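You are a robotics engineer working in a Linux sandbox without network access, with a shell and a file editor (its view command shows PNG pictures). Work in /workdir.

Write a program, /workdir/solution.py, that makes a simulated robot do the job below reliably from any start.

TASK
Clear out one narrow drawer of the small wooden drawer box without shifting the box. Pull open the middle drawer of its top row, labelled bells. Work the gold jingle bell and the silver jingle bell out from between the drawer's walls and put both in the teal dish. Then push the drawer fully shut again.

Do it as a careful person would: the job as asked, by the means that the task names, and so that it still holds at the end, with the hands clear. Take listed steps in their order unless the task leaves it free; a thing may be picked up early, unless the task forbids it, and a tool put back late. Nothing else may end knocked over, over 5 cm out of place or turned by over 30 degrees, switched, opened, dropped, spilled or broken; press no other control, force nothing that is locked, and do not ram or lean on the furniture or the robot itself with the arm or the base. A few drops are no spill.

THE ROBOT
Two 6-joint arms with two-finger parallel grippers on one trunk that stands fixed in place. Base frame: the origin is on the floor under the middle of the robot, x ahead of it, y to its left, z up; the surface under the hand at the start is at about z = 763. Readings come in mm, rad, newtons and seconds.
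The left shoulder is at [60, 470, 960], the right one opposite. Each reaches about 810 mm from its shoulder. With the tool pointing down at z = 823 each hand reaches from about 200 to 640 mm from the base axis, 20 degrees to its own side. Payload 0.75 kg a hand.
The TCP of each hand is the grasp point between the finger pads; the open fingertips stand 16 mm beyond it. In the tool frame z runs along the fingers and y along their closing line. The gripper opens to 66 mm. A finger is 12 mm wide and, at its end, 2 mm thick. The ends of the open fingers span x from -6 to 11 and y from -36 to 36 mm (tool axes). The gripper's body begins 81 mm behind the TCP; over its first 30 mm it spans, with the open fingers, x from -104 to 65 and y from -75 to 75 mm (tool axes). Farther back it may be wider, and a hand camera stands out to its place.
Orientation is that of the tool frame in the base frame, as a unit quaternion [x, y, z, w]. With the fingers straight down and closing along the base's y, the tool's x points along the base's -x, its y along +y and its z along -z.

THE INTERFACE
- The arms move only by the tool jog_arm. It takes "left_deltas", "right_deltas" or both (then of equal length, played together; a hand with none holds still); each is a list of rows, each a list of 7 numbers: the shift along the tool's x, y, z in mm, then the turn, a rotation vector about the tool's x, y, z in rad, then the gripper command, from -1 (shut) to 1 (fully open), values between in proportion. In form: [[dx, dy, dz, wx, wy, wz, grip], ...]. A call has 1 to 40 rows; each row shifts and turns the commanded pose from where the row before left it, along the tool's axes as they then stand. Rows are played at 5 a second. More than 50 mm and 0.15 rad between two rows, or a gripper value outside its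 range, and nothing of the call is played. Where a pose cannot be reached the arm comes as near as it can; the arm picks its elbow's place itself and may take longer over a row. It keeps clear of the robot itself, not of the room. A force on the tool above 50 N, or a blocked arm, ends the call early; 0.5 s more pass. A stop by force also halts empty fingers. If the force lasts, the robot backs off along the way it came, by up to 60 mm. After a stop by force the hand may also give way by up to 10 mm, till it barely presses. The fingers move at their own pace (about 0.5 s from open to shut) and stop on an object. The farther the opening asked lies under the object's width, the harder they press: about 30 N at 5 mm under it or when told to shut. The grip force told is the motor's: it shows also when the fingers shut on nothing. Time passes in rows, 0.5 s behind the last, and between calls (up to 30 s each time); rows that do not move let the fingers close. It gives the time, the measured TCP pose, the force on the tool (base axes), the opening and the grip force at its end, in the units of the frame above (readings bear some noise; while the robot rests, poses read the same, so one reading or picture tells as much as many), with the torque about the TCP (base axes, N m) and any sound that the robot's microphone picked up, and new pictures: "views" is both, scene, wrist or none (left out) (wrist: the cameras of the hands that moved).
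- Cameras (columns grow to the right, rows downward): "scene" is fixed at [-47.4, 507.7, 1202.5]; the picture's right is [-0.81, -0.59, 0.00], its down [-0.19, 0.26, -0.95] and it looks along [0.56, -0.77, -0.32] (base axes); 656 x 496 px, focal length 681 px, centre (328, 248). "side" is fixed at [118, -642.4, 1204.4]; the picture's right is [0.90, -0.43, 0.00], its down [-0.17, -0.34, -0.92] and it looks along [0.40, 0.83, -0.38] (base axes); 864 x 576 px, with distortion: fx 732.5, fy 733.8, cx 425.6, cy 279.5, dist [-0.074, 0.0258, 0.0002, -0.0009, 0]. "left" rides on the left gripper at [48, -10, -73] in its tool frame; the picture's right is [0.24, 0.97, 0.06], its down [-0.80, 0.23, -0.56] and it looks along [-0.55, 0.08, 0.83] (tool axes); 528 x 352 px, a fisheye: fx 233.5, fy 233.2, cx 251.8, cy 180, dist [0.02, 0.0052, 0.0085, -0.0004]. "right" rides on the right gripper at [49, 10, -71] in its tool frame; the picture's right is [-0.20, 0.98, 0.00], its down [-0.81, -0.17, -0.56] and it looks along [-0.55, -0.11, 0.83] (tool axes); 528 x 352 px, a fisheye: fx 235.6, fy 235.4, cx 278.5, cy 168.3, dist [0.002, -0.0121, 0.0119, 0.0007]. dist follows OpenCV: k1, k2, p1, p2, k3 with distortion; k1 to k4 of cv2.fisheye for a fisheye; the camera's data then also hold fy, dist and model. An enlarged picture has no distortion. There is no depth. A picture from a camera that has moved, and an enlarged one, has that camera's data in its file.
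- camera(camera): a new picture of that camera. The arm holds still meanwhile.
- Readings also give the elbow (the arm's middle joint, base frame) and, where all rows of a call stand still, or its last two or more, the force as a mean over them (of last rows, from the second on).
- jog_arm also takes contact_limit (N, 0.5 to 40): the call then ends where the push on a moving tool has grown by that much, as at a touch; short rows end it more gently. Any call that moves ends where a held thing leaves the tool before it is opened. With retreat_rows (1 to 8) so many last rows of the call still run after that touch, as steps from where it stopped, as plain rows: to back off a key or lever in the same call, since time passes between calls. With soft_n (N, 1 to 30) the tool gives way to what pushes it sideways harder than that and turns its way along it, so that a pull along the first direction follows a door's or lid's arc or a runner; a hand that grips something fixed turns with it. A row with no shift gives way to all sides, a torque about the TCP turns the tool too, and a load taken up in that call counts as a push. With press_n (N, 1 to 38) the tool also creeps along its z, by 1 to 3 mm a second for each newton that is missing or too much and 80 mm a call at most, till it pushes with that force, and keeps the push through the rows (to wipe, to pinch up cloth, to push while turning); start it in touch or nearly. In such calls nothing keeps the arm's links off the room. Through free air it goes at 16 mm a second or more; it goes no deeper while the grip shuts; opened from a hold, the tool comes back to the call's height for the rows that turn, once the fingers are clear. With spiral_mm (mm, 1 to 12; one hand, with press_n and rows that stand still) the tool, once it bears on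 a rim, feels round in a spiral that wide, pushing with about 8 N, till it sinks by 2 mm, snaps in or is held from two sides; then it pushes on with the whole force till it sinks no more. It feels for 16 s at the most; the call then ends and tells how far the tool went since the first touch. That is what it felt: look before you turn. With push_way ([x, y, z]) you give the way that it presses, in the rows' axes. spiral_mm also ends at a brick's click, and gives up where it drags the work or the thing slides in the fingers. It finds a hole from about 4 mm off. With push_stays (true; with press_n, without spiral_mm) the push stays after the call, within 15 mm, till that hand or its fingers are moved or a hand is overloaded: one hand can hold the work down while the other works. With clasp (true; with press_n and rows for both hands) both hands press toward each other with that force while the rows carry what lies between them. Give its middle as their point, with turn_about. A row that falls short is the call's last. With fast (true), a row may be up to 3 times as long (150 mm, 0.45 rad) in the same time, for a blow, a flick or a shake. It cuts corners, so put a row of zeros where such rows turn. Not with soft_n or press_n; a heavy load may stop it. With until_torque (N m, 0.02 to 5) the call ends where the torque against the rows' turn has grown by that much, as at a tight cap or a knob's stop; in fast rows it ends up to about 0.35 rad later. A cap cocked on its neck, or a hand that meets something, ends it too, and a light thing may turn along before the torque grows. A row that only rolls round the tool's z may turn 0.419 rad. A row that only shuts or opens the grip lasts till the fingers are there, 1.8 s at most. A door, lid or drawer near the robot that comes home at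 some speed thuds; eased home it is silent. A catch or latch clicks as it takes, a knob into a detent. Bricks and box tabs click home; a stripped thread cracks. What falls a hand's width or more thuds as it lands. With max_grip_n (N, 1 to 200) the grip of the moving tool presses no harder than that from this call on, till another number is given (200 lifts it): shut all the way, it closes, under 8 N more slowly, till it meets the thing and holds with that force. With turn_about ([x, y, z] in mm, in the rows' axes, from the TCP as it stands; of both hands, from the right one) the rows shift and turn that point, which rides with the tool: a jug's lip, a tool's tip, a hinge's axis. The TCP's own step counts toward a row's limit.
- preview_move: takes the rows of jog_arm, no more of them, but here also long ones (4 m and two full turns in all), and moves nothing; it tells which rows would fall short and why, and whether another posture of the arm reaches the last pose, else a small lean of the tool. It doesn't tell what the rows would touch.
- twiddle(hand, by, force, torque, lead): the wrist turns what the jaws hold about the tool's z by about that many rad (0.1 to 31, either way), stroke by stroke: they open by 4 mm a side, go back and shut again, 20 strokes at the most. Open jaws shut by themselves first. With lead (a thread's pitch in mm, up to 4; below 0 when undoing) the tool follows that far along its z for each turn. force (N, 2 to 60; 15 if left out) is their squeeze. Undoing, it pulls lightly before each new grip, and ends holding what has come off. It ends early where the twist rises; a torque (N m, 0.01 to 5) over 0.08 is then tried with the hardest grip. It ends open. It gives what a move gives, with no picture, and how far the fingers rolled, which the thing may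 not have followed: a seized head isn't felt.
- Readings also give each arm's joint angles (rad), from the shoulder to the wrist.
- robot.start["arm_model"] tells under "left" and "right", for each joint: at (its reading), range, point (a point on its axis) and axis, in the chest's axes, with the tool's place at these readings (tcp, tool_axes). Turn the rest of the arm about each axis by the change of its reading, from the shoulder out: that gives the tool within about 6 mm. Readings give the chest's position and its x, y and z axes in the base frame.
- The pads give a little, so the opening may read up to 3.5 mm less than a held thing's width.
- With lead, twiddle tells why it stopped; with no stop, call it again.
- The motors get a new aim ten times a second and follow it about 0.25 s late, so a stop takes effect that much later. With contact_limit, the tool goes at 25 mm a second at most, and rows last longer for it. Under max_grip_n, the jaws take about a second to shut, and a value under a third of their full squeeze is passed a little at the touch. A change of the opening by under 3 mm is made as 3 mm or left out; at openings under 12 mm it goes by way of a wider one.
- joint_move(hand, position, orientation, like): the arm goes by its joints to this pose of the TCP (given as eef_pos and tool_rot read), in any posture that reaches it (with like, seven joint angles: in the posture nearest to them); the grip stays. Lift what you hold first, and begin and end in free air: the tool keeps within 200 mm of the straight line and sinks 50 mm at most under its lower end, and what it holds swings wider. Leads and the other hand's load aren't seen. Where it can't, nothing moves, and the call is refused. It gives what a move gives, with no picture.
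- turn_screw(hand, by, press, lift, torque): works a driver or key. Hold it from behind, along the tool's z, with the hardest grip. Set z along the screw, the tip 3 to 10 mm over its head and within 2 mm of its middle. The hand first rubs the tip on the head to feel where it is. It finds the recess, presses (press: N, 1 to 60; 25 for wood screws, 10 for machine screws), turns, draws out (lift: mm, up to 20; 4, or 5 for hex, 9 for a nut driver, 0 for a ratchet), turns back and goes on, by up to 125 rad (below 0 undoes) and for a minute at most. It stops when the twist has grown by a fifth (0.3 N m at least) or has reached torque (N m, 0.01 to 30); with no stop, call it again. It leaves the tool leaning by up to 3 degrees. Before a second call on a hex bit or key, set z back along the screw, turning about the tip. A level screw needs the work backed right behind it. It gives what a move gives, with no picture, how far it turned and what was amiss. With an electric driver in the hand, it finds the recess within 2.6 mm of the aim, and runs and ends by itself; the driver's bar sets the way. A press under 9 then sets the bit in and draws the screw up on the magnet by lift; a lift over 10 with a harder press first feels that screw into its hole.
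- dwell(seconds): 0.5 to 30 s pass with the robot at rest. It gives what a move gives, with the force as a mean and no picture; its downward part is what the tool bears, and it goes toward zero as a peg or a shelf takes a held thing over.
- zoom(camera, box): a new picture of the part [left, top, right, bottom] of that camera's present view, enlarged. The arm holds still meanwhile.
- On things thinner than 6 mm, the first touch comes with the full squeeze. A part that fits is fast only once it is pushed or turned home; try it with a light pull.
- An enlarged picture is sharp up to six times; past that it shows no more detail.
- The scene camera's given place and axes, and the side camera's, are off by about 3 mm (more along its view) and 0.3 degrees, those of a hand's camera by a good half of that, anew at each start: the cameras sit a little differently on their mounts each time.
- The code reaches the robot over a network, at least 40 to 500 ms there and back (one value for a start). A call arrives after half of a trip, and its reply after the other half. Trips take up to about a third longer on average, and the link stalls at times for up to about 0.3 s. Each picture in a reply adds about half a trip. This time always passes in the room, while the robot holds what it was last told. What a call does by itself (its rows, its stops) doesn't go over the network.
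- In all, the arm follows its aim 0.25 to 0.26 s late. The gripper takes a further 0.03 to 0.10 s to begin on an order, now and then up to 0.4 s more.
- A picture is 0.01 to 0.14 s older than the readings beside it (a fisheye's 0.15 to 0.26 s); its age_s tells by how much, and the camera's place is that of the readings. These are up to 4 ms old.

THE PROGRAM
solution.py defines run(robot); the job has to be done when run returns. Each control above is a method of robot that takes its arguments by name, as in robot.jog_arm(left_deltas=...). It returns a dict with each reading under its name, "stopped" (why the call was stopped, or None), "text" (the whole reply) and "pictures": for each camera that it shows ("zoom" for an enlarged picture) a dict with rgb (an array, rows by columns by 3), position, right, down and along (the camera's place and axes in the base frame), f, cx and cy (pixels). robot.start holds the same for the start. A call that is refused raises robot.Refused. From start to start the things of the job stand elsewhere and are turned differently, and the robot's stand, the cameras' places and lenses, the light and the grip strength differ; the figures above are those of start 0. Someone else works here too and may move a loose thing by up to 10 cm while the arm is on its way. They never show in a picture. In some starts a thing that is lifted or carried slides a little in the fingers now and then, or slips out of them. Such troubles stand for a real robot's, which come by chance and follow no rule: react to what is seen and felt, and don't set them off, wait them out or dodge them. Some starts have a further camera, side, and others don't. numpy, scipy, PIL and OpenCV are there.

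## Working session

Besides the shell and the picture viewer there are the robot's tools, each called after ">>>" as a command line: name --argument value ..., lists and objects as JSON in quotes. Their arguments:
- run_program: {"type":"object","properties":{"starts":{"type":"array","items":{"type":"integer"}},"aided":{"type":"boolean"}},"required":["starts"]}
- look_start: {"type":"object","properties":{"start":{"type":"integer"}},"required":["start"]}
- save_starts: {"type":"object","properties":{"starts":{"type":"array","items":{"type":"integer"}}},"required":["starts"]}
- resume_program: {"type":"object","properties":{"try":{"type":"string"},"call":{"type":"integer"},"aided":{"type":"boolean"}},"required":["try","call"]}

Start 0 reads:
t: 0.0
left_eef_pos: [318.8, 153.5, 1052.4]
left_tool_rot: [0.001, 1.0, 0.004, -0.004]
left_ft_force: [-0.3, -0.6, 0.7]
left_moment: [0.05, -0.02, -0.01]
left_finger_gap: 65.9
left_grasp_force: 0.1
left_joint angles: [0.883, 0.178, 0.0, 1.368, 0.003, 1.607, 0.881]
left_elbow: [131.0, 384.0, 1245.1]
right_eef_pos: [333.5, -118.5, 1019.5]
right_tool_rot: [0.0, 1.0, -0.005, -0.004]
right_ft_force: [0.9, 0.1, 0.9]
right_moment: [-0.02, -0.05, 0.02]
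right_finger_gap: 65.9
right_grasp_force: 0.0
right_joint angles: [0.909, 0.311, 0.0, 1.288, 0.0, 1.559, 0.908]
right_elbow: [151.0, -353.1, 1227.1]
chest position: [0.1, -0.0, 960.1]
chest axes: [[1.0, 0.0, 0.0], [0.0, 1.0, 0.0], [0.0, 0.0, 1.0]]
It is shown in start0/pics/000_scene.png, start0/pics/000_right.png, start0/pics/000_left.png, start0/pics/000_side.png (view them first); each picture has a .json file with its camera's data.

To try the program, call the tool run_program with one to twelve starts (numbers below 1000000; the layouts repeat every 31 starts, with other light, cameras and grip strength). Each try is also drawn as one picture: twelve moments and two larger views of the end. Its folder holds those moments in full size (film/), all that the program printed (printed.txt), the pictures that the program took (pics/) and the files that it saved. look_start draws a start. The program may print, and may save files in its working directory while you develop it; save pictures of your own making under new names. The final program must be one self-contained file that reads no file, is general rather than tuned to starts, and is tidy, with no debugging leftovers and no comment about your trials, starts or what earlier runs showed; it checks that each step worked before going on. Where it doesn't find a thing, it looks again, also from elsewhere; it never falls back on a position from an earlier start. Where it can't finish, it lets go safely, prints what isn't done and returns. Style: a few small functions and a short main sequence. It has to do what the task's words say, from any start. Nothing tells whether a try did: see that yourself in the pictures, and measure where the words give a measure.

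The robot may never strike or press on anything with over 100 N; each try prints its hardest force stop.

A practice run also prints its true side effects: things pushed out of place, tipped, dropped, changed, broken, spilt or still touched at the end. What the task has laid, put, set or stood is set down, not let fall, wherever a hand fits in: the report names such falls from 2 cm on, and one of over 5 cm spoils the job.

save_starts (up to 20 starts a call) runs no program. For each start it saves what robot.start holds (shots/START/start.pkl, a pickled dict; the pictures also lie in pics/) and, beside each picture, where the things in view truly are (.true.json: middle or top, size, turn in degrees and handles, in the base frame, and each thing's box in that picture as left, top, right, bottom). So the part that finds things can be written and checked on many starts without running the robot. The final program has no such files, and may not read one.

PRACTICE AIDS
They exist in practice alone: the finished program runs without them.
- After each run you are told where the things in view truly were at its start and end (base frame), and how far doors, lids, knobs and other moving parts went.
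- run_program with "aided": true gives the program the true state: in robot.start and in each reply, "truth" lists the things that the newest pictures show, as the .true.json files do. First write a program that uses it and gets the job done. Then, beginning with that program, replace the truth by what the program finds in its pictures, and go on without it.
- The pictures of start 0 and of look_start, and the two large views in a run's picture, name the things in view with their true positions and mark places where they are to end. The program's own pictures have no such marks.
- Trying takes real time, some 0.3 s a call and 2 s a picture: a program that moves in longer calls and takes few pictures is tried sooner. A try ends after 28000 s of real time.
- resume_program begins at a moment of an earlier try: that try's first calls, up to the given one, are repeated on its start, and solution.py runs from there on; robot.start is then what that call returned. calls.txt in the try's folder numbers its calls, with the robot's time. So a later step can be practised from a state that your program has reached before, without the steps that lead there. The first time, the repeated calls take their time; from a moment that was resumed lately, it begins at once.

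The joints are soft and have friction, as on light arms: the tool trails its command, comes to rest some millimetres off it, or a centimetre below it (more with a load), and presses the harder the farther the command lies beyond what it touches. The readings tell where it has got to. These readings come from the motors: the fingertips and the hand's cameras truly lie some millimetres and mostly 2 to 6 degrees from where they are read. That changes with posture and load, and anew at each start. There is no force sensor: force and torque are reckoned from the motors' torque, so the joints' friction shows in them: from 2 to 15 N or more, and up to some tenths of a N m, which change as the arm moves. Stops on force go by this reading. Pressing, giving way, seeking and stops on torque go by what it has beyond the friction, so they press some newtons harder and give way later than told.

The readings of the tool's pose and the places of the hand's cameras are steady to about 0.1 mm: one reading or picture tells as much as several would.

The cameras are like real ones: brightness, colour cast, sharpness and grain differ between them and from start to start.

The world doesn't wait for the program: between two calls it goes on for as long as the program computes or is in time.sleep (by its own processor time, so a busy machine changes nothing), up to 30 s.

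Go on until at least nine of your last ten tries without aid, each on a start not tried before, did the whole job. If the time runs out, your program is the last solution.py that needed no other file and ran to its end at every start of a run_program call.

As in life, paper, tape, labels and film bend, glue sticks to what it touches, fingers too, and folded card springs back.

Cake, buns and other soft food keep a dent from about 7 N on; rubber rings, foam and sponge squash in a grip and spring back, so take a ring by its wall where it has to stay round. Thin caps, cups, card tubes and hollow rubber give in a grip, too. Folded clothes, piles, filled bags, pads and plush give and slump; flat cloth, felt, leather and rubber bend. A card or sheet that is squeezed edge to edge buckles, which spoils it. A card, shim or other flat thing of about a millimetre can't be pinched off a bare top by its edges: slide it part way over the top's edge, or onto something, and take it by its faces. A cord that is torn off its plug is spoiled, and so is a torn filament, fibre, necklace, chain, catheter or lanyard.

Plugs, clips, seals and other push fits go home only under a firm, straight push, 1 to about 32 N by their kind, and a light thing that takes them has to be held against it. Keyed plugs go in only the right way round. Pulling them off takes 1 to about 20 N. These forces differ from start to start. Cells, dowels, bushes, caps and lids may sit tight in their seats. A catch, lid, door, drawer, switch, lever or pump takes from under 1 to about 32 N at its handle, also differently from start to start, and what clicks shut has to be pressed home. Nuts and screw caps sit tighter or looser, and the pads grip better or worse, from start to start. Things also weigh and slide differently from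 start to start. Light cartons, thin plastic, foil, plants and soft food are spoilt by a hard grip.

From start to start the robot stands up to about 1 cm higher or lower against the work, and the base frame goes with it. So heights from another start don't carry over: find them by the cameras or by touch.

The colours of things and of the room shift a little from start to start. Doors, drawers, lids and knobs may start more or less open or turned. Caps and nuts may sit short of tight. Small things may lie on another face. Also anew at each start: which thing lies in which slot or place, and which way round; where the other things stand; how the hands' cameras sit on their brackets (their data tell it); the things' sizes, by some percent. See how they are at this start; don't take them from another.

```bash
cd /workdir; ls -laR . | head -50; for f in start0/pics/*.json; do echo $f; cat $f; echo; done; nproc; free -g; python3 -c "import cv2, scipy, numpy; print(cv2.__version__, scipy.__version__, numpy.__version__)"; pip list 2>/dev/null
```

```text
.:
total 16
drwxr-xr-x  4 agent agent 4096 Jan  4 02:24 .
drwxr-xr-x 22 root  root  4096 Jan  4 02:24 ..
drwxr-xr-x  2 agent agent 4096 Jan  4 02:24 pics
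drwxr-xr-x  3 agent agent 4096 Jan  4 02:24 start0

./pics:
total 8
drwxr-xr-x 2 agent agent 4096 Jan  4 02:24 .
drwxr-xr-x 4 agent agent 4096 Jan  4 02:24 ..

./start0:
total 12
drwxr-xr-x 3 agent agent 4096 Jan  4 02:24 .
drwxr-xr-x 4 agent agent 4096 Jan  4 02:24 ..
drwxr-xr-x 2 agent agent 4096 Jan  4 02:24 pics

./start0/pics:
total 1772
drwxr-xr-x 2 agent agent   4096 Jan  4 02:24 .
drwxr-xr-x 3 agent agent   4096 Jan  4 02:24 ..
-rw-r--r-- 1 agent agent    267 Jan  1  1970 000_left.json
-rw-r--r-- 1 agent agent 253956 Jan  1  1970 000_left.png
-rw-r--r-- 1 agent agent    273 Jan  1  1970 000_right.json
-rw-r--r-- 1 agent agent 231104 Jan  1  1970 000_right.png
-rw-r--r-- 1 agent agent    197 Jan  1  1970 000_scene.json
-rw-r--r-- 1 agent agent 531856 Jan  1  1970 000_scene.png
-rw-r--r-- 1 agent agent    273 Jan  1  1970 000_side.json
-rw-r--r-- 1 agent agent 762041 Jan  1  1970 000_side.png
start0/pics/000_left.json
{"position": [271.9, 142.9, 1125.4], "right": [-0.237, 0.9702, -0.05], "down": [0.804, 0.2247, 0.5506], "along": [0.5453, 0.0902, -0.8333], "f": 233.5, "cx": 251.8, "cy": 180.0, "fy": 233.2, "dist": [0.02, 0.0052, 0.0085, -0.0004], "model": "fisheye", "age_s": 0.191}
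start0/pics/000_right.json
{"position": [285.4, -106.8, 1090.7], "right": [0.2016, 0.9794, -0.0134], "down": [0.818, -0.1608, 0.5524], "along": [0.5388, -0.1223, -0.8335], "f": 235.6, "cx": 278.5, "cy": 168.3, "fy": 235.4, "dist": [0.002, -0.0121, 0.0119, 0.0007], "model": "fisheye", "age_s": 0.244}
start0/pics/000_scene.json
{"position": [-47.4, 507.7, 1202.5], "right": [-0.8092, -0.5875, 0.0], "down": [-0.1876, 0.2583, -0.9477], "along": [0.5568, -0.7669, -0.3192], "f": 681.4, "cx": 328.0, "cy": 248.0, "age_s": 0.017}
start0/pics/000_side.json
{"position": [118.0, -642.4, 1204.4], "right": [0.902, -0.4317, 0.0], "down": [-0.1651, -0.3449, -0.924], "along": [0.3989, 0.8335, -0.3824], "f": 732.5, "cx": 425.6, "cy": 279.5, "fy": 733.8, "dist": [-0.074, 0.0258, 0.0002, -0.0009, 0], "model": "radial", "age_s": 0.021}
2
               total        used        free      shared  buff/cache   available
Mem:               3           0           3           0           0           3
Swap:              0           0           0
4.12.0 1.16.1 2.3.5
```

View /workdir/start0/pics/000_scene.png

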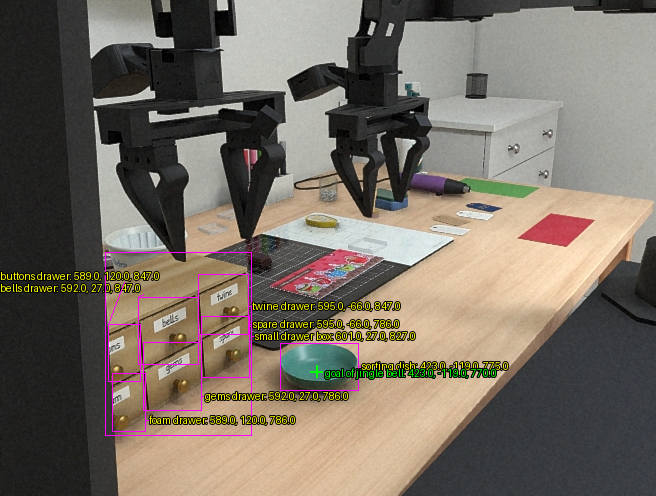

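View /workdir/start0/pics/000_right.png

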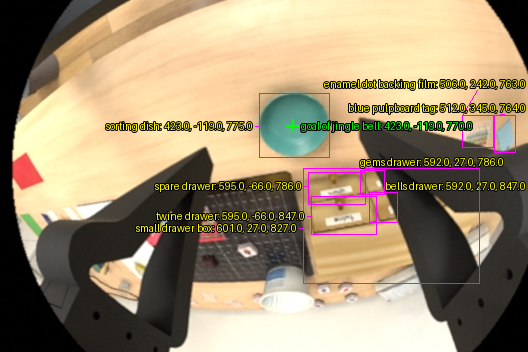

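View /workdir/start0/pics/000_left.png

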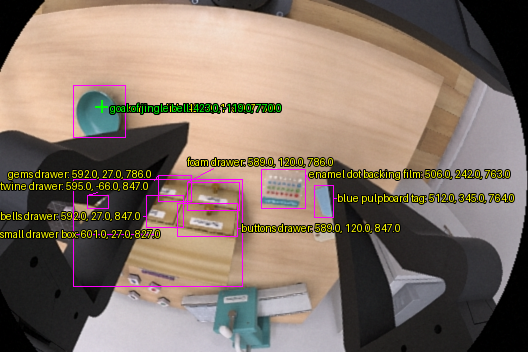

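View /workdir/start0/pics/000_side.png

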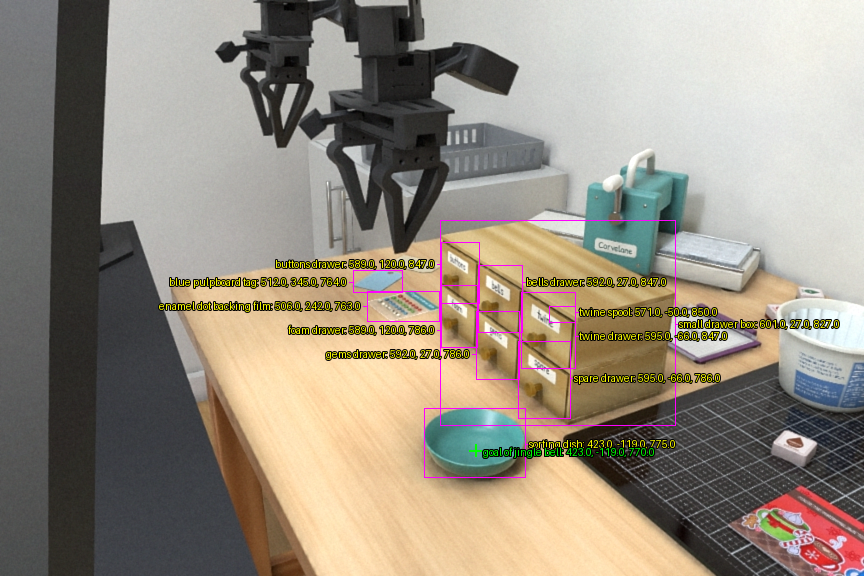

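>>> save_starts --starts '[0,1,2,3,4,5,6,7,8,9,10,11,12,13,14,15,16,17,18,19]'

```text
shots/0: start.pkl, pics/000_scene.true.json, pics/000_right.true.json, pics/000_left.true.json, pics/000_side.true.json
shots/1: start.pkl, pics/000_scene.true.json, pics/000_right.true.json, pics/000_left.true.json, pics/000_side.true.json
shots/2: start.pkl, pics/000_scene.true.json, pics/000_right.true.json, pics/000_left.true.json, pics/000_side.true.json
shots/3: start.pkl, pics/000_scene.true.json, pics/000_right.true.json, pics/000_left.true.json, pics/000_side.true.json
shots/4: start.pkl, pics/000_scene.true.json, pics/000_right.true.json, pics/000_left.true.json, pics/000_side.true.json
shots/5: start.pkl, pics/000_scene.true.json, pics/000_right.true.json, pics/000_left.true.json, pics/000_side.true.json
shots/6: start.pkl, pics/000_scene.true.json, pics/000_right.true.json, pics/000_left.true.json, pics/000_side.true.json
shots/7: start.pkl, pics/000_scene.true.json, pics/000_right.true.json, pics/000_left.true.json, pics/000_side.true.json
shots/8: start.pkl, pics/000_scene.true.json, pics/000_right.true.json, pics/000_left.true.json, pics/000_side.true.json
shots/9: start.pkl, pics/000_scene.true.json, pics/000_right.true.json, pics/000_left.true.json, pics/000_side.true.json
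shots/10: start.pkl, pics/000_scene.true.json, pics/000_right.true.json, pics/000_left.true.json, pics/000_side.true.json
shots/11: start.pkl, pics/000_scene.true.json, pics/000_right.true.json, pics/000_left.true.json, pics/000_side.true.json
shots/12: start.pkl, pics/000_scene.true.json, pics/000_right.true.json, pics/000_left.true.json, pics/000_side.true.json
shots/13: start.pkl, pics/000_scene.true.json, pics/000_right.true.json, pics/000_left.true.json, pics/000_side.true.json
shots/14: start.pkl, pics/000_scene.true.json, pics/000_right.true.json, pics/000_left.true.json, pics/000_side.true.json
shots/15: start.pkl, pics/000_scene.true.json, pics/000_right.true.json, pics/000_left.true.json, pics/000_side.true.json
shots/16: start.pkl, pics/000_scene.true.json, pics/000_right.true.json, pics/000_left.true.json, pics/000_side.true.json
shots/17: start.pkl, pics/000_scene.true.json, pics/000_right.true.json, pics/000_left.true.json, pics/000_side.true.json
shots/18: start.pkl, pics/000_scene.true.json, pics/000_right.true.json, pics/000_left.true.json, pics/000_side.true.json
shots/19: start.pkl, pics/000_scene.true.json, pics/000_right.true.json, pics/000_left.true.json, pics/000_side.true.json
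```

```bash
cd /workdir; ls shots/0 shots/0/pics; for c in scene side left; do cat shots/0/pics/000_$c.true.json; echo; echo; done; python3 -c "
import pickle
d=pickle.load(open('shots/0/start.pkl','rb'))
for k,v in d.items():
    if k=='pictures':
        for c,p in v.items(): print(c,{a:(b if a!='rgb' else b.shape) for a,b in p.items()})
    else: print(k,':',v)
"
```

```text
shots/0:
pics
start.pkl

shots/0/pics:
000_left.json
000_left.png
000_left.true.json
000_right.json
000_right.png
000_right.true.json
000_scene.json
000_scene.png
000_scene.true.json
000_side.json
000_side.png
000_side.true.json
{"time_s": 0.0, "things": [{"name": "bells drawer", "centre": [592.0, 27.0, 847.0], "handles": [[518.0, 25.0, 848.0]], "moves": "slides", "axis": [-1.0, -0.03, 0.0], "now": 0.0, "shut_open": [0.0, 95.0], "box": [138, 297, 198, 364]}, {"name": "sorting dish", "centre": [423.0, -119.0, 775.0], "size": [100.0, 97.0, 25.0], "yaw": -132.0, "tilt": 0, "foot_top_z": [763.0, 788.0], "box": [280, 343, 358, 390]}, {"name": "small drawer box", "centre": [601.0, 27.0, 827.0], "size": [284.0, 135.0, 128.0], "yaw": -88.0, "tilt": 0, "foot_top_z": [763.0, 891.0], "box": [105, 252, 251, 435]}, {"name": "twine spool", "centre": [571.0, -50.0, 850.0], "size": [32.0, 32.0, 32.0], "yaw": -88.0, "tilt": 0, "foot_top_z": [834.0, 866.0]}, {"name": "twine drawer", "centre": [595.0, -66.0, 847.0], "handles": [[521.0, -69.0, 848.0]], "moves": "slides", "axis": [-1.0, -0.03, 0.0], "now": 0.0, "shut_open": [0.0, 95.0], "box": [198, 274, 248, 334]}, {"name": "buttons drawer", "centre": [589.0, 120.0, 847.0], "handles": [[515.0, 118.0, 848.0]], "moves": "slides", "axis": [-1.0, -0.03, 0.0], "now": 0.0, "shut_open": [0.0, 95.0], "box": [108, 324, 140, 381]}, {"name": "spare drawer", "centre": [595.0,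 -66.0, 786.0], "handles": [[521.0, -69.0, 787.0]], "moves": "slides", "axis": [-1.0, -0.03, 0.0], "now": 0.0, "shut_open": [0.0, 95.0], "box": [201, 316, 249, 377]}, {"name": "enamel dot backing film", "centre": [506.0, 242.0, 763.0], "size": [75.0, 80.0, 1.0], "yaw": -85.0, "tilt": 0, "foot_top_z": [763.0, 764.0]}, {"name": "gems drawer", "centre": [592.0, 27.0, 786.0], "handles": [[518.0, 25.0, 787.0]], "moves": "slides", "axis": [-1.0, -0.03, 0.0], "now": 0.0, "shut_open": [0.0, 95.0], "box": [143, 342, 201, 410]}, {"name": "foam drawer", "centre": [589.0, 120.0, 786.0], "handles": [[515.0, 118.0, 787.0]], "moves": "slides", "axis": [-1.0, -0.03, 0.0], "now": 0.0, "shut_open": [0.0, 95.0], "box": [112, 373, 145, 431]}, {"name": "blue pulpboard tag", "centre": [512.0, 345.0, 764.0], "size": [50.0, 80.0, 1.0], "yaw": -54.0, "tilt": 0, "foot_top_z": [763.0, 764.0]}]}

{"time_s": 0.0, "things": [{"name": "bells drawer", "centre": [592.0, 27.0, 847.0], "handles": [[518.0, 25.0, 848.0]], "moves": "slides", "axis": [-1.0, -0.03, 0.0], "now": 0.0, "shut_open": [0.0, 95.0], "box": [478, 265, 522, 332]}, {"name": "sorting dish", "centre": [423.0, -119.0, 775.0], "size": [100.0, 97.0, 25.0], "yaw": -132.0, "tilt": 0, "foot_top_z": [763.0, 788.0], "box": [424, 408, 525, 477]}, {"name": "small drawer box", "centre": [601.0, 27.0, 827.0], "size": [284.0, 135.0, 128.0], "yaw": -88.0, "tilt": 0, "foot_top_z": [763.0, 891.0], "box": [440, 220, 675, 425]}, {"name": "twine spool", "centre": [571.0, -50.0, 850.0], "size": [32.0, 32.0, 32.0], "yaw": -88.0, "tilt": 0, "foot_top_z": [834.0, 866.0], "box": [549, 306, 575, 322]}, {"name": "twine drawer", "centre": [595.0, -66.0, 847.0], "handles": [[521.0, -69.0, 848.0]], "moves": "slides", "axis": [-1.0, -0.03, 0.0], "now": 0.0, "shut_open":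 [0.0, 95.0], "box": [521, 292, 575, 368]}, {"name": "buttons drawer", "centre": [589.0, 120.0, 847.0], "handles": [[515.0, 118.0, 848.0]], "moves": "slides", "axis": [-1.0, -0.03, 0.0], "now": 0.0, "shut_open": [0.0, 95.0], "box": [441, 242, 479, 303]}, {"name": "spare drawer", "centre": [595.0, -66.0, 786.0], "handles": [[521.0, -69.0, 787.0]], "moves": "slides", "axis": [-1.0, -0.03, 0.0], "now": 0.0, "shut_open": [0.0, 95.0], "box": [518, 341, 570, 418]}, {"name": "enamel dot backing film", "centre": [506.0, 242.0, 763.0], "size": [75.0, 80.0, 1.0], "yaw": -85.0, "tilt": 0, "foot_top_z": [763.0, 764.0], "box": [367, 291, 439, 321]}, {"name": "gems drawer", "centre": [592.0, 27.0, 786.0], "handles": [[518.0, 25.0, 787.0]], "moves": "slides", "axis": [-1.0, -0.03, 0.0], "now": 0.0, "shut_open": [0.0, 95.0], "box": [476, 311, 519, 379]}, {"name": "foam drawer", "centre": [589.0, 120.0, 786.0], "handles": [[515.0, 118.0, 787.0]], "moves": "slides", "axis": [-1.0, -0.03, 0.0], "now": 0.0, "shut_open": [0.0, 95.0], "box": [441, 285, 477, 347]}, {"name": "blue pulpboard tag", "centre": [512.0, 345.0, 764.0], "size": [50.0, 80.0, 1.0], "yaw": -54.0, "tilt": 0, "foot_top_z": [763.0, 764.0], "box": [353, 270, 402, 292]}]}

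{"time_s": 0.0, "things": [{"name": "bells drawer", "centre": [592.0, 27.0, 847.0], "handles": [[518.0, 25.0, 848.0]], "moves": "slides", "axis": [-1.0, -0.03, 0.0], "now": 0.0, "shut_open": [0.0, 95.0], "box": [146, 195, 183, 227]}, {"name": "sorting dish", "centre": [423.0, -119.0, 775.0], "size": [100.0, 97.0, 25.0], "yaw": -132.0, "tilt": 0, "foot_top_z": [763.0, 788.0], "box": [73, 85, 125, 137]}, {"name": "small drawer box", "centre": [601.0, 27.0, 827.0], "size": [284.0, 135.0, 128.0], "yaw": -88.0, "tilt": 0, "foot_top_z": [763.0, 891.0], "box": [73, 179, 242, 286]}, {"name": "twine spool", "centre": [571.0, -50.0, 850.0], "size": [32.0, 32.0, 32.0], "yaw": -88.0, "tilt": 0, "foot_top_z": [834.0, 866.0]}, {"name": "twine drawer", "centre": [595.0, -66.0, 847.0], "handles": [[521.0, -69.0, 848.0]], "moves": "slides", "axis": [-1.0, -0.03, 0.0], "now": 0.0, "shut_open": [0.0, 95.0], "box": [87, 195, 108, 208]}, {"name": "buttons drawer", "centre": [589.0, 120.0, 847.0], "handles": [[515.0, 118.0, 848.0]], "moves": "slides", "axis": [-1.0, -0.03, 0.0], "now": 0.0, "shut_open": [0.0, 95.0], "box": [177, 203, 237, 236]}, {"name": "spare drawer", "centre": [595.0, -66.0, 786.0], "handles": [[521.0, -69.0, 787.0]], "moves": "slides", "axis": [-1.0, -0.03, 0.0], "now": 0.0, "shut_open": [0.0, 95.0]}, {"name": "enamel dot backing film", "centre": [506.0, 242.0, 763.0], "size": [75.0, 80.0, 1.0], "yaw": -85.0, "tilt": 0, "foot_top_z": [763.0, 764.0], "box": [261, 169, 305, 208]}, {"name": "gems drawer", "centre": [592.0, 27.0, 786.0], "handles": [[518.0, 25.0, 787.0]], "moves": "slides", "axis": [-1.0, -0.03, 0.0], "now": 0.0, "shut_open": [0.0, 95.0], "box": [158, 175, 191, 201]}, {"name": "foam drawer", "centre": [589.0, 120.0, 786.0], "handles": [[515.0, 118.0, 787.0]],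 "moves": "slides", "axis": [-1.0, -0.03, 0.0], "now": 0.0, "shut_open": [0.0, 95.0], "box": [187, 182, 239, 210]}, {"name": "blue pulpboard tag", "centre": [512.0, 345.0, 764.0], "size": [50.0, 80.0, 1.0], "yaw": -54.0, "tilt": 0, "foot_top_z": [763.0, 764.0], "box": [314, 185, 333, 217]}]}

stopped : None
text : t: 0.0
left_eef_pos: [318.8, 153.5, 1052.4]
left_tool_rot: [0.001, 1.0, 0.004, -0.004]
left_ft_force: [-0.3, -0.6, 0.7]
left_moment: [0.05, -0.02, -0.01]
left_finger_gap: 65.9
left_grasp_force: 0.1
left_joint angles: [0.883, 0.178, 0.0, 1.368, 0.003, 1.607, 0.881]
left_elbow: [131.0, 384.0, 1245.1]
right_eef_pos: [333.5, -118.5, 1019.5]
right_tool_rot: [0.0, 1.0, -0.005, -0.004]
right_ft_force: [0.9, 0.1, 0.9]
right_moment: [-0.02, -0.05, 0.02]
right_finger_gap: 65.9
right_grasp_force: 0.0
right_joint angles: [0.909, 0.311, 0.0, 1.288, 0.0, 1.559, 0.908]
right_elbow: [151.0, -353.1, 1227.1]
chest position: [0.1, -0.0, 960.1]
chest axes: [[1.0, 0.0, 0.0], [0.0, 1.0, 0.0], [0.0, 0.0, 1.0]]
t : 0.0
left_eef_pos : [318.8, 153.5, 1052.4]
left_tool_rot : [0.001, 1.0, 0.004, -0.004]
left_ft_force : [-0.3, -0.6, 0.7]
left_moment : [0.05, -0.02, -0.01]
left_finger_gap : 65.9
left_grasp_force : 0.1
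left_joint angles : [0.883, 0.178, 0.0, 1.368, 0.003, 1.607, 0.881]
left_elbow : [131.0, 384.0, 1245.1]
right_eef_pos : [333.5, -118.5, 1019.5]
right_tool_rot : [0.0, 1.0, -0.005, -0.004]
right_ft_force : [0.9, 0.1, 0.9]
right_moment : [-0.02, -0.05, 0.02]
right_finger_gap : 65.9
right_grasp_force : 0.0
right_joint angles : [0.909, 0.311, 0.0, 1.288, 0.0, 1.559, 0.908]
right_elbow : [151.0, -353.1, 1227.1]
chest position : [0.1, -0.0, 960.1]
chest axes : [[1.0, 0.0, 0.0], [0.0, 1.0, 0.0], [0.0, 0.0, 1.0]]
scene {'position': array([ -47.4,  507.7, 1202.5]), 'right': array([-0.8092, -0.5875,  0.    ]), 'down': array([-0.1876,  0.2583, -0.9477]), 'along': array([ 0.5568, -0.7669, -0.3192]), 'f': 681.4, 'cx': 328.0, 'cy': 248.0, 'age_s': 0.017, 'rgb': (496, 656, 3)}
right {'position': array([ 285.4, -106.8, 1090.7]), 'right': array([ 0.2016,  0.9794, -0.0134]), 'down': array([ 0.818 , -0.1608,  0.5524]), 'along': array([ 0.5388, -0.1223, -0.8335]), 'f': 235.6, 'cx': 278.5, 'cy': 168.3, 'fy': 235.4, 'dist': array([ 0.002 , -0.0121,  0.0119,  0.0007]), 'model': 'fisheye', 'age_s': 0.244, 'rgb': (352, 528, 3)}
left {'position': array([ 271.9,  142.9, 1125.4]), 'right': array([-0.237 ,  0.9702, -0.05  ]), 'down': array([0.804 , 0.2247, 0.5506]), 'along': array([ 0.5453,  0.0902, -0.8333]), 'f': 233.5, 'cx': 251.8, 'cy': 180.0, 'fy': 233.2, 'dist': array([ 0.02  ,  0.0052,  0.0085, -0.0004]), 'model': 'fisheye', 'age_s': 0.191, 'rgb': (352, 528, 3)}
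side {'position': array([ 118. , -642.4, 1204.4]), 'right': array([ 0.902 , -0.4317,  0.    ]), 'down': array([-0.1651, -0.3449, -0.924 ]), 'along': array([ 0.3989,  0.8335, -0.3824]), 'f': 732.5, 'cx': 425.6, 'cy': 279.5, 'fy': 733.8, 'dist': array([-0.074 ,  0.0258,  0.0002, -0.0009,  0.    ]), 'model': 'radial', 'age_s': 0.021, 'rgb': (576, 864, 3)}
arm_model : {'left': {'at': [0.88383, 0.17733, 0.0, 1.36921, 0.00279, 1.60815, 0.88174], 'range': [[-3.05433, 3.05433], [-1.81514, 1.22173], [0.0, 0.0], [0.03491, 3.10669], [-3.05433, 3.05433], [-1.8326, 2.19911], [-3.05433, 3.05433]], 'point': [[60.0, 470.0, -48.1], [60.0, 470.0, 0.0], [60.0, 470.0, 0.0], [130.7, 383.8, 284.8], [257.5, 229.2, 289.6], [320.9, 151.9, 292.1], [319.8, 152.7, 187.3]], 'axis': [[0.0, 0.0, -1.0], [0.7732, 0.6341, 0.0], [0.0, 0.0, 0.0], [0.7732, 0.6341, 0.0], [-0.6339, 0.773, -0.0243], [0.7733, 0.6341, -0.0027], [0.0104, -0.0083, 0.9999]], 'slides': [False, False, False, False, False, False, False], 'tcp': [318.9, 153.5, 92.4], 'tool_axes': [[-1.0, 0.0014, 0.0096], [0.0014, 1.0, 0.0083], [-0.0096, 0.0083, -0.9999]]}, 'right': {'at': [0.90949, 0.31102, 0.0, 1.28718, 0.00087, 1.55771, 0.90809], 'range': [[-3.05433, 3.05433], [-1.81514, 1.22173], [0.0, 0.0], [0.03491, 3.10669], [-3.05433, 3.05433], [-1.8326, 2.19911], [-3.05433, 3.05433]], 'point': [[60.0, -470.0, -48.0], [60.0, -470.0, 0.0], [60.0, -470.0, 0.0], [151.2, -352.8, 267.4], [274.0, -195.0, 261.9], [335.4, -116.1, 259.1], [334.4, -117.3, 154.4]], 'axis': [[0.0, 0.0, 1.0], [-0.7892, 0.6142, 0.0], [0.0, 0.0, 0.0], [-0.7892, 0.6142, 0.0], [0.6139, 0.7889, -0.0275], [-0.7892, 0.6142, 0.0009], [-0.0095, -0.0109, -0.9999]], 'slides': [False, False, False, False, False, False, False], 'tcp': [333.6, -118.3, 59.4], 'tool_axes': [[-1.0, -0.0004,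 0.0088], [-0.0005, 0.9999, -0.0109], [-0.0087, -0.0109, -0.9999]]}}
```

>>> save_starts --starts '[20,21,22,23,24,25,26,27,28,29,30,31,32,33,34,35,36,37,38,39]'

```text
shots/20: start.pkl, pics/000_scene.true.json, pics/000_right.true.json, pics/000_left.true.json, pics/000_side.true.json
shots/21: start.pkl, pics/000_scene.true.json, pics/000_right.true.json, pics/000_left.true.json, pics/000_side.true.json
shots/22: start.pkl, pics/000_scene.true.json, pics/000_right.true.json, pics/000_left.true.json, pics/000_side.true.json
shots/23: start.pkl, pics/000_scene.true.json, pics/000_right.true.json, pics/000_left.true.json, pics/000_side.true.json
shots/24: start.pkl, pics/000_scene.true.json, pics/000_right.true.json, pics/000_left.true.json, pics/000_side.true.json
shots/25: start.pkl, pics/000_scene.true.json, pics/000_right.true.json, pics/000_left.true.json, pics/000_side.true.json
shots/26: start.pkl, pics/000_scene.true.json, pics/000_right.true.json, pics/000_left.true.json, pics/000_side.true.json
shots/27: start.pkl, pics/000_scene.true.json, pics/000_right.true.json, pics/000_left.true.json, pics/000_side.true.json
shots/28: start.pkl, pics/000_scene.true.json, pics/000_right.true.json, pics/000_left.true.json, pics/000_side.true.json
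shots/29: start.pkl, pics/000_scene.true.json, pics/000_right.true.json, pics/000_left.true.json, pics/000_side.true.json
shots/30: start.pkl, pics/000_scene.true.json, pics/000_right.true.json, pics/000_left.true.json, pics/000_side.true.json
shots/31: start.pkl, pics/000_scene.true.json, pics/000_right.true.json, pics/000_left.true.json, pics/000_side.true.json
shots/32: start.pkl, pics/000_scene.true.json, pics/000_right.true.json, pics/000_left.true.json, pics/000_side.true.json
shots/33: start.pkl, pics/000_scene.true.json, pics/000_right.true.json, pics/000_left.true.json, pics/000_side.true.json
shots/34: start.pkl, pics/000_scene.true.json, pics/000_right.true.json, pics/000_left.true.json, pics/000_side.true.json
shots/35: start.pkl, pics/000_scene.true.json, pics/000_right.true.json, pics/000_left.true.json, pics/000_side.true.json
shots/36: start.pkl, pics/000_scene.true.json, pics/000_right.true.json, pics/000_left.true.json, pics/000_side.true.json
shots/37: start.pkl, pics/000_scene.true.json, pics/000_right.true.json, pics/000_left.true.json, pics/000_side.true.json
shots/38: start.pkl, pics/000_scene.true.json, pics/000_right.true.json, pics/000_left.true.json, pics/000_side.true.json
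shots/39: start.pkl, pics/000_scene.true.json, pics/000_right.true.json, pics/000_left.true.json, pics/000_side.true.json
```

```bash
cd /workdir; cat > summ.py <<'E'
import pickle, json, glob, os, numpy as np
for s in sorted(int(x) for x in os.listdir('shots')):
    d=pickle.load(open(f'shots/{s}/start.pkl','rb'))
    th={}
    for f in glob.glob(f'shots/{s}/pics/*.true.json'):
        for t in json.load(open(f))['things']: th[t['name']]=t
    b=th.get('small drawer box'); dr=th.get('bells drawer'); di=th.get('sorting dish')
    print(s, list(d['pictures']), 'box',b['centre'],b['size'],b['yaw'],'knob',dr['handles'],dr['now'],dr['shut_open'],'dish',di and di['centre'],di and di['size'])
    print('     ', d['pictures']['scene']['position'], d['pictures']['scene']['rgb'].shape, d['pictures']['left']['rgb'].shape, d['left_eef_pos'], d['right_eef_pos'], [ (n,t.get('now')) for n,t in th.items() if t.get('now')], [n for n in th if 'drawer' not in n and 'dish' not in n])
E
python3 summ.py
```

```text
0 ['scene', 'right', 'left', 'side'] box [601.0, 27.0, 827.0] [284.0, 135.0, 128.0] -88.0 knob [[518.0, 25.0, 848.0]] 0.0 [0.0, 95.0] dish [423.0, -119.0, 775.0] [100.0, 97.0, 25.0]
      [ -47.4  507.7 1202.5] (496, 656, 3) (352, 528, 3) [318.8, 153.5, 1052.4] [333.5, -118.5, 1019.5] [] ['twine spool', 'enamel dot backing film', 'blue pulpboard tag']
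1 ['scene', 'right', 'left', 'side'] box [613.0, 139.0, 822.0] [284.0, 135.0, 128.0] -91.0 knob [[530.0, 140.0, 843.0]] 0.0 [0.0, 95.0] dish [429.0, 20.0, 772.0] [98.0, 96.0, 27.0]
      [6.0000e-01 7.3170e+02 1.0602e+03] (496, 656, 3) (352, 528, 3) [359.2, 213.7, 1034.7] [348.3, -62.3, 968.3] [] ['large enamel dot', 'enamel dot backing film', 'cocoa card', 'ink pad lid', 'blue pulpboard tag']
2 ['scene', 'right', 'left', 'side'] box [553.0, 50.0, 822.0] [284.0, 135.0, 128.0] -85.0 knob [[470.0, 43.0, 842.0]] 0.0 [0.0, 95.0] dish [376.0, -124.0, 770.0] [90.0, 88.0, 25.0]
      [ 521.3 -728.  1061.7] (496, 656, 3) (352, 528, 3) [331.8, 125.1, 1051.0] [262.7, -123.2, 1092.7] [] ['enamel dot backing film', 'blue pulpboard tag', 'cream pulpboard tag', 'press crank']
3 ['scene', 'right', 'left', 'side'] box [581.0, -11.0, 823.0] [284.0, 135.0, 128.0] -92.0 knob [[498.0, -8.0, 844.0]] 0.0 [0.0, 95.0] dish [381.0, -120.0, 773.0] [90.0, 88.0, 28.0]
      [  94.4 -707.8 1128.3] (496, 656, 3) (352, 528, 3) [338.6, 104.1, 971.9] [391.2, -248.9, 1006.6] [] ['blue pulpboard tag', 'enamel dot backing film', 'ink pad lid', 'cocoa card', 'glass craft mat', 'pull tab', 'cream pulpboard tag', 'ink pad']
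4 ['scene', 'right', 'left', 'side'] box [608.0, -27.0, 831.0] [284.0, 135.0, 128.0] -89.0 knob [[525.0, -28.0, 852.0]] 0.0 [0.0, 95.0] dish [420.0, -218.0, 780.0] [100.0, 98.0, 26.0]
      [  -52.6 -1009.   1303.5] (496, 656, 3) (352, 528, 3) [338.1, 103.3, 977.3] [393.6, -208.6, 1012.6] [] ['large enamel dot', 'enamel dot backing film', 'blue pulpboard tag', 'cream pulpboard tag', 'ink pad lid']
5 ['scene', 'right', 'left', 'side'] box [549.0, -87.0, 816.0] [284.0, 135.0, 128.0] -96.0 knob [[466.0, -78.0, 836.0]] 0.0 [0.0, 95.0] dish [354.0, -251.0, 764.0] [99.0, 97.0, 25.0]
      [-220.8 -493.8 1190.9] (496, 656, 3) (352, 528, 3) [345.9, 76.3, 983.7] [400.2, -253.5, 1002.2] [] ['twine spool', 'enamel dot backing film', 'large enamel dot', 'blue pulpboard tag', 'ink pad lid']
6 ['scene', 'right', 'left', 'side'] box [536.0, -71.0, 822.0] [284.0, 135.0, 128.0] -95.0 knob [[452.0, -63.0, 843.0]] 0.0 [0.0, 95.0] dish [336.0, -168.0, 771.0] [95.0, 93.0, 26.0]
      [-227.3 -520.3 1126.1] (496, 656, 3) (352, 528, 3) [344.6, 80.3, 967.9] [375.2, -289.8, 1095.4] [] ['enamel dot backing film', 'blue pulpboard tag', 'cream pulpboard tag', 'ink pad lid', 'cocoa card', 'press crank']
7 ['scene', 'right', 'left', 'side'] box [599.0, 25.0, 829.0] [284.0, 135.0, 128.0] -92.0 knob [[515.0, 27.0, 850.0]] 0.0 [0.0, 95.0] dish [402.0, -106.0, 778.0] [90.0, 88.0, 25.0]
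      [  70.5  639.7 1178.5] (496, 656, 3) (352, 528, 3) [329.2, 132.2, 1005.0] [274.1, -93.9, 1084.7] [] ['enamel dot backing film', 'large enamel dot', 'cream pulpboard tag', 'blue pulpboard tag']
8 ['scene', 'right', 'left', 'side'] box [524.0, -57.0, 815.0] [284.0, 135.0, 128.0] -95.0 knob [[441.0, -50.0, 836.0]] 0.0 [0.0, 95.0] dish [304.0, -233.0, 764.0] [93.0, 91.0, 25.0]
      [-254.9 -556.7 1092.7] (496, 656, 3) (352, 528, 3) [347.6, 68.0, 997.1] [326.5, -261.7, 1067.8] [] ['enamel dot backing film', 'blue pulpboard tag', 'cream pulpboard tag', 'ink pad lid', 'cocoa card']
9 ['scene', 'right', 'left', 'side'] box [521.0, 38.0, 814.0] [284.0, 135.0, 128.0] -87.0 knob [[438.0, 33.0, 835.0]] 0.0 [0.0, 95.0] dish [364.0, -84.0, 764.0] [91.0, 88.0, 28.0]
      [ 269.6 -690.5 1126.1] (496, 656, 3) (352, 528, 3) [311.7, 168.2, 1071.0] [268.6, -110.6, 1066.3] [] ['enamel dot backing film', 'blue pulpboard tag', 'press crank', 'cream pulpboard tag']
10 ['scene', 'right', 'left', 'side'] box [523.0, -65.0, 818.0] [284.0, 135.0, 128.0] -95.0 knob [[439.0, -57.0, 839.0]] 0.0 [0.0, 95.0] dish [309.0, -179.0, 767.0] [99.0, 97.0, 26.0]
      [-275.1 -483.5 1103.1] (496, 656, 3) (352, 528, 3) [344.9, 80.2, 964.5] [372.9, -238.9, 1003.4] [] ['enamel dot backing film', 'large enamel dot', 'blue pulpboard tag', 'ink pad lid', 'cream pulpboard tag', 'cocoa card', 'press crank', 'white plastic tub']
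11 ['scene', 'right', 'left', 'side'] box [638.0, -65.0, 825.0] [284.0, 135.0, 128.0] -94.0 knob [[555.0, -60.0, 846.0]] 0.0 [0.0, 95.0] dish [434.0, -176.0, 775.0] [98.0, 95.0, 28.0]
      [ 301.4  642.7 1064.7] (496, 656, 3) (352, 528, 3) [347.9, 68.1, 1038.8] [342.1, -240.9, 1058.3] [] ['blue pulpboard tag', 'enamel dot backing film']
12 ['scene', 'right', 'left', 'side'] box [610.0, 11.0, 825.0] [284.0, 135.0, 128.0] -88.0 knob [[527.0, 8.0, 846.0]] 0.0 [0.0, 95.0] dish [423.0, -187.0, 774.0] [90.0, 87.0, 26.0]
      [ 563.7  654.  1171.7] (496, 656, 3) (352, 528, 3) [273.7, 97.0, 1065.9] [325.6, -139.3, 999.5] [] ['enamel dot backing film']
13 ['scene', 'right', 'left', 'side'] box [560.0, 32.0, 818.0] [284.0, 135.0, 128.0] -85.0 knob [[477.0, 25.0, 839.0]] 0.0 [0.0, 95.0] dish [370.0, -140.0, 767.0] [96.0, 94.0, 25.0]
      [ -64.2  529.1 1200.4] (496, 656, 3) (352, 528, 3) [325.8, 139.7, 1026.9] [313.9, -163.5, 1058.1] [] ['enamel dot backing film', 'blue pulpboard tag', 'cream pulpboard tag']
14 ['scene', 'right', 'left', 'side'] box [542.0, 25.0, 818.0] [284.0, 135.0, 128.0] -90.0 knob [[459.0, 25.0, 839.0]] 0.0 [0.0, 95.0] dish [375.0, -101.0, 768.0] [93.0, 90.0, 27.0]
      [  23.9 -602.5 1169.2] (496, 656, 3) (352, 528, 3) [366.2, 201.7, 993.4] [337.5, -107.9, 1027.5] [] ['small enamel dot']
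15 ['scene', 'right', 'left', 'side'] box [568.0, 21.0, 814.0] [284.0, 135.0, 128.0] -89.0 knob [[484.0, 21.0, 835.0]] 0.0 [0.0, 95.0] dish [370.0, -92.0, 764.0] [89.0, 87.0, 27.0]
      [ -76.3 -525.4 1211. ] (496, 656, 3) (352, 528, 3) [311.0, 170.4, 1077.2] [332.3, -122.7, 1050.9] [] ['small enamel dot']
16 ['scene', 'right', 'left', 'side'] box [560.0, -2.0, 814.0] [284.0, 135.0, 128.0] -93.0 knob [[477.0, 2.0, 835.0]] 0.0 [0.0, 95.0] dish [361.0, -135.0, 764.0] [90.0, 88.0, 28.0]
      [-121.2  518.3 1143. ] (496, 656, 3) (352, 528, 3) [335.1, 114.9, 1046.9] [319.0, -154.2, 1039.8] [] ['enamel dot backing film', 'cream pulpboard tag', 'blue pulpboard tag']
17 ['scene', 'right', 'left', 'side'] box [560.0, 795.0, 824.0] [284.0, 135.0, 128.0] -84.0 knob [[477.0, 785.0, 844.0]] 0.0 [0.0, 95.0] dish [407.0, 597.0, 772.0] [95.0, 93.0, 25.0]
      [-423.   622.6 1186.5] (496, 656, 3) (352, 528, 3) [370.9, 442.9, 993.2] [353.4, 0.7, 968.8] [] ['front of the card base', 'folded red card base', 'blank pulpboard tag', 'cocoa card', 'kraft pulpboard tag', 'tag with a heart outline', 'ink pad lid', 'clear stamp block', 'glass craft mat', 'tag with embossing powder', 'ink pad']
18 ['scene', 'right', 'left', 'side'] box [593.0, 63.0, 833.0] [284.0, 135.0, 128.0] -89.0 knob [[509.0, 62.0, 854.0]] 0.0 [0.0, 95.0] dish [412.0, -82.0, 782.0] [101.0, 98.0, 25.0]
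      [ 183.9  708.2 1133.7] (496, 656, 3) (352, 528, 3) [309.2, 173.5, 1063.0] [384.1, -164.7, 979.5] [] ['small enamel dot', 'large enamel dot', 'ink pad lid', 'cocoa card', 'enamel dot backing film']
19 ['scene', 'right', 'left', 'side'] box [575.0, 71.0, 821.0] [284.0, 135.0, 128.0] -88.0 knob [[491.0, 68.0, 842.0]] 0.0 [0.0, 95.0] dish [378.0, -54.0, 771.0] [93.0, 91.0, 28.0]
      [ 540.3 -963.5 1369.6] (496, 656, 3) (352, 528, 3) [313.3, 165.8, 1041.2] [345.2, -75.4, 968.6] [] ['small enamel dot', 'enamel dot backing film']
20 ['scene', 'right', 'left', 'side'] box [497.0, 76.0, 816.0] [284.0, 135.0, 128.0] -86.0 knob [[414.0, 71.0, 837.0]] 0.0 [0.0, 95.0] dish [351.0, -62.0, 766.0] [91.0, 88.0, 28.0]
      [-232.8  471.7 1093.1] (496, 656, 3) (352, 528, 3) [320.9, 149.3, 1015.7] [388.9, -153.6, 966.4] [] ['ink pad lid', 'large enamel dot', 'cocoa card', 'enamel dot backing film', 'blue pulpboard tag', 'glass craft mat', 'ink pad', 'cream pulpboard tag']
21 ['scene', 'right', 'left', 'side'] box [632.0, 41.0, 824.0] [284.0, 135.0, 128.0] -94.0 knob [[549.0, 46.0, 845.0]] 0.0 [0.0, 95.0] dish [445.0, -61.0, 773.0] [91.0, 88.0, 26.0]
      [ 501.9  759.6 1144. ] (496, 656, 3) (352, 528, 3) [391.2, 147.7, 971.6] [278.0, -80.4, 1055.7] [] ['enamel dot backing film', 'blue pulpboard tag', 'cream pulpboard tag', 'press crank']
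22 ['scene', 'right', 'left', 'side'] box [555.0, 24.0, 819.0] [284.0, 135.0, 128.0] -91.0 knob [[471.0, 26.0, 840.0]] 0.0 [0.0, 95.0] dish [381.0, -106.0, 769.0] [89.0, 87.0, 28.0]
      [ 327.   719.9 1054. ] (496, 656, 3) (352, 528, 3) [326.1, 137.8, 988.2] [367.6, -199.1, 1003.8] [] ['small enamel dot']
23 ['scene', 'right', 'left', 'side'] box [606.0, 70.0, 825.0] [284.0, 135.0, 128.0] -91.0 knob [[523.0, 72.0, 846.0]] 0.0 [0.0, 95.0] dish [406.0, -75.0, 774.0] [89.0, 87.0, 25.0]
      [  69.5  681.  1213. ] (496, 656, 3) (352, 528, 3) [322.6, 147.0, 1060.2] [336.9, -109.3, 1040.4] [] ['enamel dot backing film', 'blue pulpboard tag', 'large enamel dot']
24 ['scene', 'right', 'left', 'side'] box [553.0, -47.0, 819.0] [284.0, 135.0, 128.0] -96.0 knob [[470.0, -38.0, 840.0]] 0.0 [0.0, 95.0] dish [336.0, -188.0, 768.0] [92.0, 90.0, 25.0]
      [ -93.5  523.3 1111.5] (496, 656, 3) (352, 528, 3) [332.8, 120.7, 1028.4] [412.3, -233.6, 1004.3] [] ['twine spool', 'large enamel dot', 'enamel dot backing film', 'ink pad lid', 'cocoa card']
25 ['scene', 'right', 'left', 'side'] box [613.0, -3.0, 822.0] [284.0, 135.0, 128.0] -86.0 knob [[530.0, -9.0, 843.0]] 0.0 [0.0, 95.0] dish [430.0, -173.0, 771.0] [89.0, 87.0, 26.0]
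      [ 172.6 -738.2 1074.3] (496, 656, 3) (352, 528, 3) [340.9, 95.3, 968.5] [318.2, -156.4, 1045.0] [] ['enamel dot backing film', 'blue pulpboard tag', 'cream pulpboard tag']
26 ['scene', 'right', 'left', 'side'] box [644.0, -18.0, 825.0] [284.0, 135.0, 128.0] -93.0 knob [[560.0, -14.0, 846.0]] 0.0 [0.0, 95.0] dish [464.0, -176.0, 775.0] [90.0, 88.0, 28.0]
      [ 310.2 -736.8 1200.9] (496, 656, 3) (352, 528, 3) [392.7, 144.4, 974.2] [366.0, -201.5, 996.1] [] ['enamel dot backing film', 'blue pulpboard tag', 'cream pulpboard tag', 'cocoa card', 'ink pad lid']
27 ['scene', 'right', 'left', 'side'] box [534.0, 44.0, 819.0] [284.0, 135.0, 128.0] -89.0 knob [[451.0, 42.0, 840.0]] 0.0 [0.0, 95.0] dish [372.0, -149.0, 769.0] [101.0, 99.0, 27.0]
      [-126.3  472.3 1240.5] (496, 656, 3) (352, 528, 3) [317.0, 158.7, 1064.5] [338.6, -103.1, 1045.3] [] ['large enamel dot', 'enamel dot backing film', 'cream pulpboard tag', 'blue pulpboard tag', 'ink pad lid']
28 ['scene', 'right', 'left', 'side'] box [509.0, 47.0, 822.0] [284.0, 135.0, 128.0] -91.0 knob [[426.0, 48.0, 842.0]] 0.0 [0.0, 95.0] dish [368.0, -78.0, 771.0] [90.0, 88.0, 27.0]
      [ 467.1  719.2 1168. ] (496, 656, 3) (352, 528, 3) [322.3, 146.3, 1023.6] [272.6, -98.1, 1057.6] [] ['twine spool', 'enamel dot backing film', 'blue pulpboard tag', 'cream pulpboard tag']
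29 ['scene', 'right', 'left', 'side'] box [648.0, 72.0, 827.0] [284.0, 135.0, 128.0] -96.0 knob [[565.0, 82.0, 848.0]] 0.0 [0.0, 95.0] dish [442.0, -96.0, 777.0] [89.0, 87.0, 28.0]
      [-225.5  832.7 1395.9] (496, 656, 3) (352, 528, 3) [354.7, 221.8, 1064.5] [339.1, -101.1, 976.2] [] ['enamel dot backing film', 'cocoa card', 'ink pad lid']
30 ['scene', 'right', 'left', 'side'] box [602.0, 3.0, 830.0] [284.0, 135.0, 128.0] -87.0 knob [[518.0, -2.0, 851.0]] 0.0 [0.0, 95.0] dish [418.0, -149.0, 778.0] [101.0, 98.0, 25.0]
      [ 229.2 -724.9 1153.2] (496, 656, 3) (352, 528, 3) [331.1, 126.2, 1055.9] [262.7, -123.0, 1095.8] [] ['enamel dot backing film', 'blue pulpboard tag']
31 ['scene', 'right', 'left', 'side'] box [601.0, 27.0, 827.0] [284.0, 135.0, 128.0] -88.0 knob [[518.0, 25.0, 848.0]] 0.0 [0.0, 95.0] dish [423.0, -119.0, 775.0] [100.0, 97.0, 25.0]
      [  300.4 -1015.1  1374.2] (496, 656, 3) (352, 528, 3) [336.6, 108.5, 1014.4] [369.0, -196.9, 1001.4] [] ['large enamel dot', 'enamel dot backing film', 'blue pulpboard tag', 'cocoa card', 'ink pad lid']
32 ['scene', 'right', 'left', 'side'] box [613.0, 139.0, 822.0] [284.0, 135.0, 128.0] -91.0 knob [[530.0, 140.0, 843.0]] 0.0 [0.0, 95.0] dish [429.0, 20.0, 772.0] [98.0, 96.0, 27.0]
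      [  72.1 -535.5 1114.5] (496, 656, 3) (352, 528, 3) [406.8, 258.4, 1003.8] [349.8, -55.3, 968.1] [] ['enamel dot backing film', 'blue pulpboard tag', 'cream pulpboard tag', 'ink pad lid', 'cocoa card']
33 ['scene', 'right', 'left', 'side'] box [553.0, 50.0, 822.0] [284.0, 135.0, 128.0] -85.0 knob [[470.0, 43.0, 842.0]] 0.0 [0.0, 95.0] dish [376.0, -124.0, 770.0] [90.0, 88.0, 25.0]
      [ 133.4  709.4 1047.3] (496, 656, 3) (352, 528, 3) [317.5, 157.9, 1035.1] [319.5, -152.6, 1044.7] [] ['enamel dot backing film', 'blue pulpboard tag', 'cream pulpboard tag', 'press crank', 'ink pad lid', 'cocoa card']
34 ['scene', 'right', 'left', 'side'] box [581.0, -11.0, 823.0] [284.0, 135.0, 128.0] -92.0 knob [[498.0, -8.0, 844.0]] 0.0 [0.0, 95.0] dish [381.0, -120.0, 773.0] [90.0, 88.0, 28.0]
      [ 119.  -692.  1137.4] (496, 656, 3) (352, 528, 3) [332.5, 122.0, 994.0] [376.0, -183.1, 999.4] [] ['blue pulpboard tag', 'small enamel dot', 'enamel dot backing film']
35 ['scene', 'right', 'left', 'side'] box [608.0, -27.0, 831.0] [284.0, 135.0, 128.0] -89.0 knob [[525.0, -28.0, 852.0]] 0.0 [0.0, 95.0] dish [420.0, -218.0, 780.0] [100.0, 98.0, 26.0]
      [ 382.8 -788.3 1200.9] (496, 656, 3) (352, 528, 3) [337.6, 105.6, 997.6] [348.7, -230.0, 1036.9] [] ['large enamel dot', 'enamel dot backing film', 'blue pulpboard tag', 'cream pulpboard tag', 'ink pad lid']
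36 ['scene', 'right', 'left', 'side'] box [549.0, -87.0, 816.0] [284.0, 135.0, 128.0] -96.0 knob [[466.0, -78.0, 836.0]] 0.0 [0.0, 95.0] dish [354.0, -251.0, 764.0] [99.0, 97.0, 25.0]
      [ -77.4  816.9 1279.9] (496, 656, 3) (352, 528, 3) [353.8, 17.5, 997.3] [347.7, -233.1, 1067.5] [] ['enamel dot backing film', 'blue pulpboard tag', 'cream pulpboard tag', 'ink pad lid']
37 ['scene', 'right', 'left', 'side'] box [536.0, -70.0, 822.0] [284.0, 135.0, 128.0] -95.0 knob [[452.0, -63.0, 843.0]] 0.0 [0.0, 95.0] dish [336.0, -168.0, 771.0] [95.0, 93.0, 26.0]
      [-189.5 -544.1 1121.6] (496, 656, 3) (352, 528, 3) [337.4, 107.4, 1032.9] [362.1, -209.9, 1037.7] [] ['enamel dot backing film', 'blue pulpboard tag', 'cream pulpboard tag', 'ink pad lid', 'cocoa card', 'press crank']
38 ['scene', 'right', 'left', 'side'] box [599.0, 25.0, 829.0] [284.0, 135.0, 128.0] -92.0 knob [[515.0, 27.0, 850.0]] 0.0 [0.0, 95.0] dish [402.0, -106.0, 778.0] [90.0, 88.0, 25.0]
      [  66.5  613.6 1236.5] (496, 656, 3) (352, 528, 3) [263.8, 122.7, 1080.7] [320.1, -150.8, 1040.6] [] []
39 ['scene', 'right', 'left', 'side'] box [524.0, -57.0, 815.0] [284.0, 135.0, 128.0] -95.0 knob [[441.0, -50.0, 836.0]] 0.0 [0.0, 95.0] dish [304.0, -233.0, 764.0] [93.0, 91.0, 25.0]
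      [ 552.1  584.2 1170.4] (496, 656, 3) (352, 528, 3) [287.9, 39.7, 1059.1] [306.2, -177.9, 1089.6] [] ['enamel dot backing film', 'blue pulpboard tag']
```

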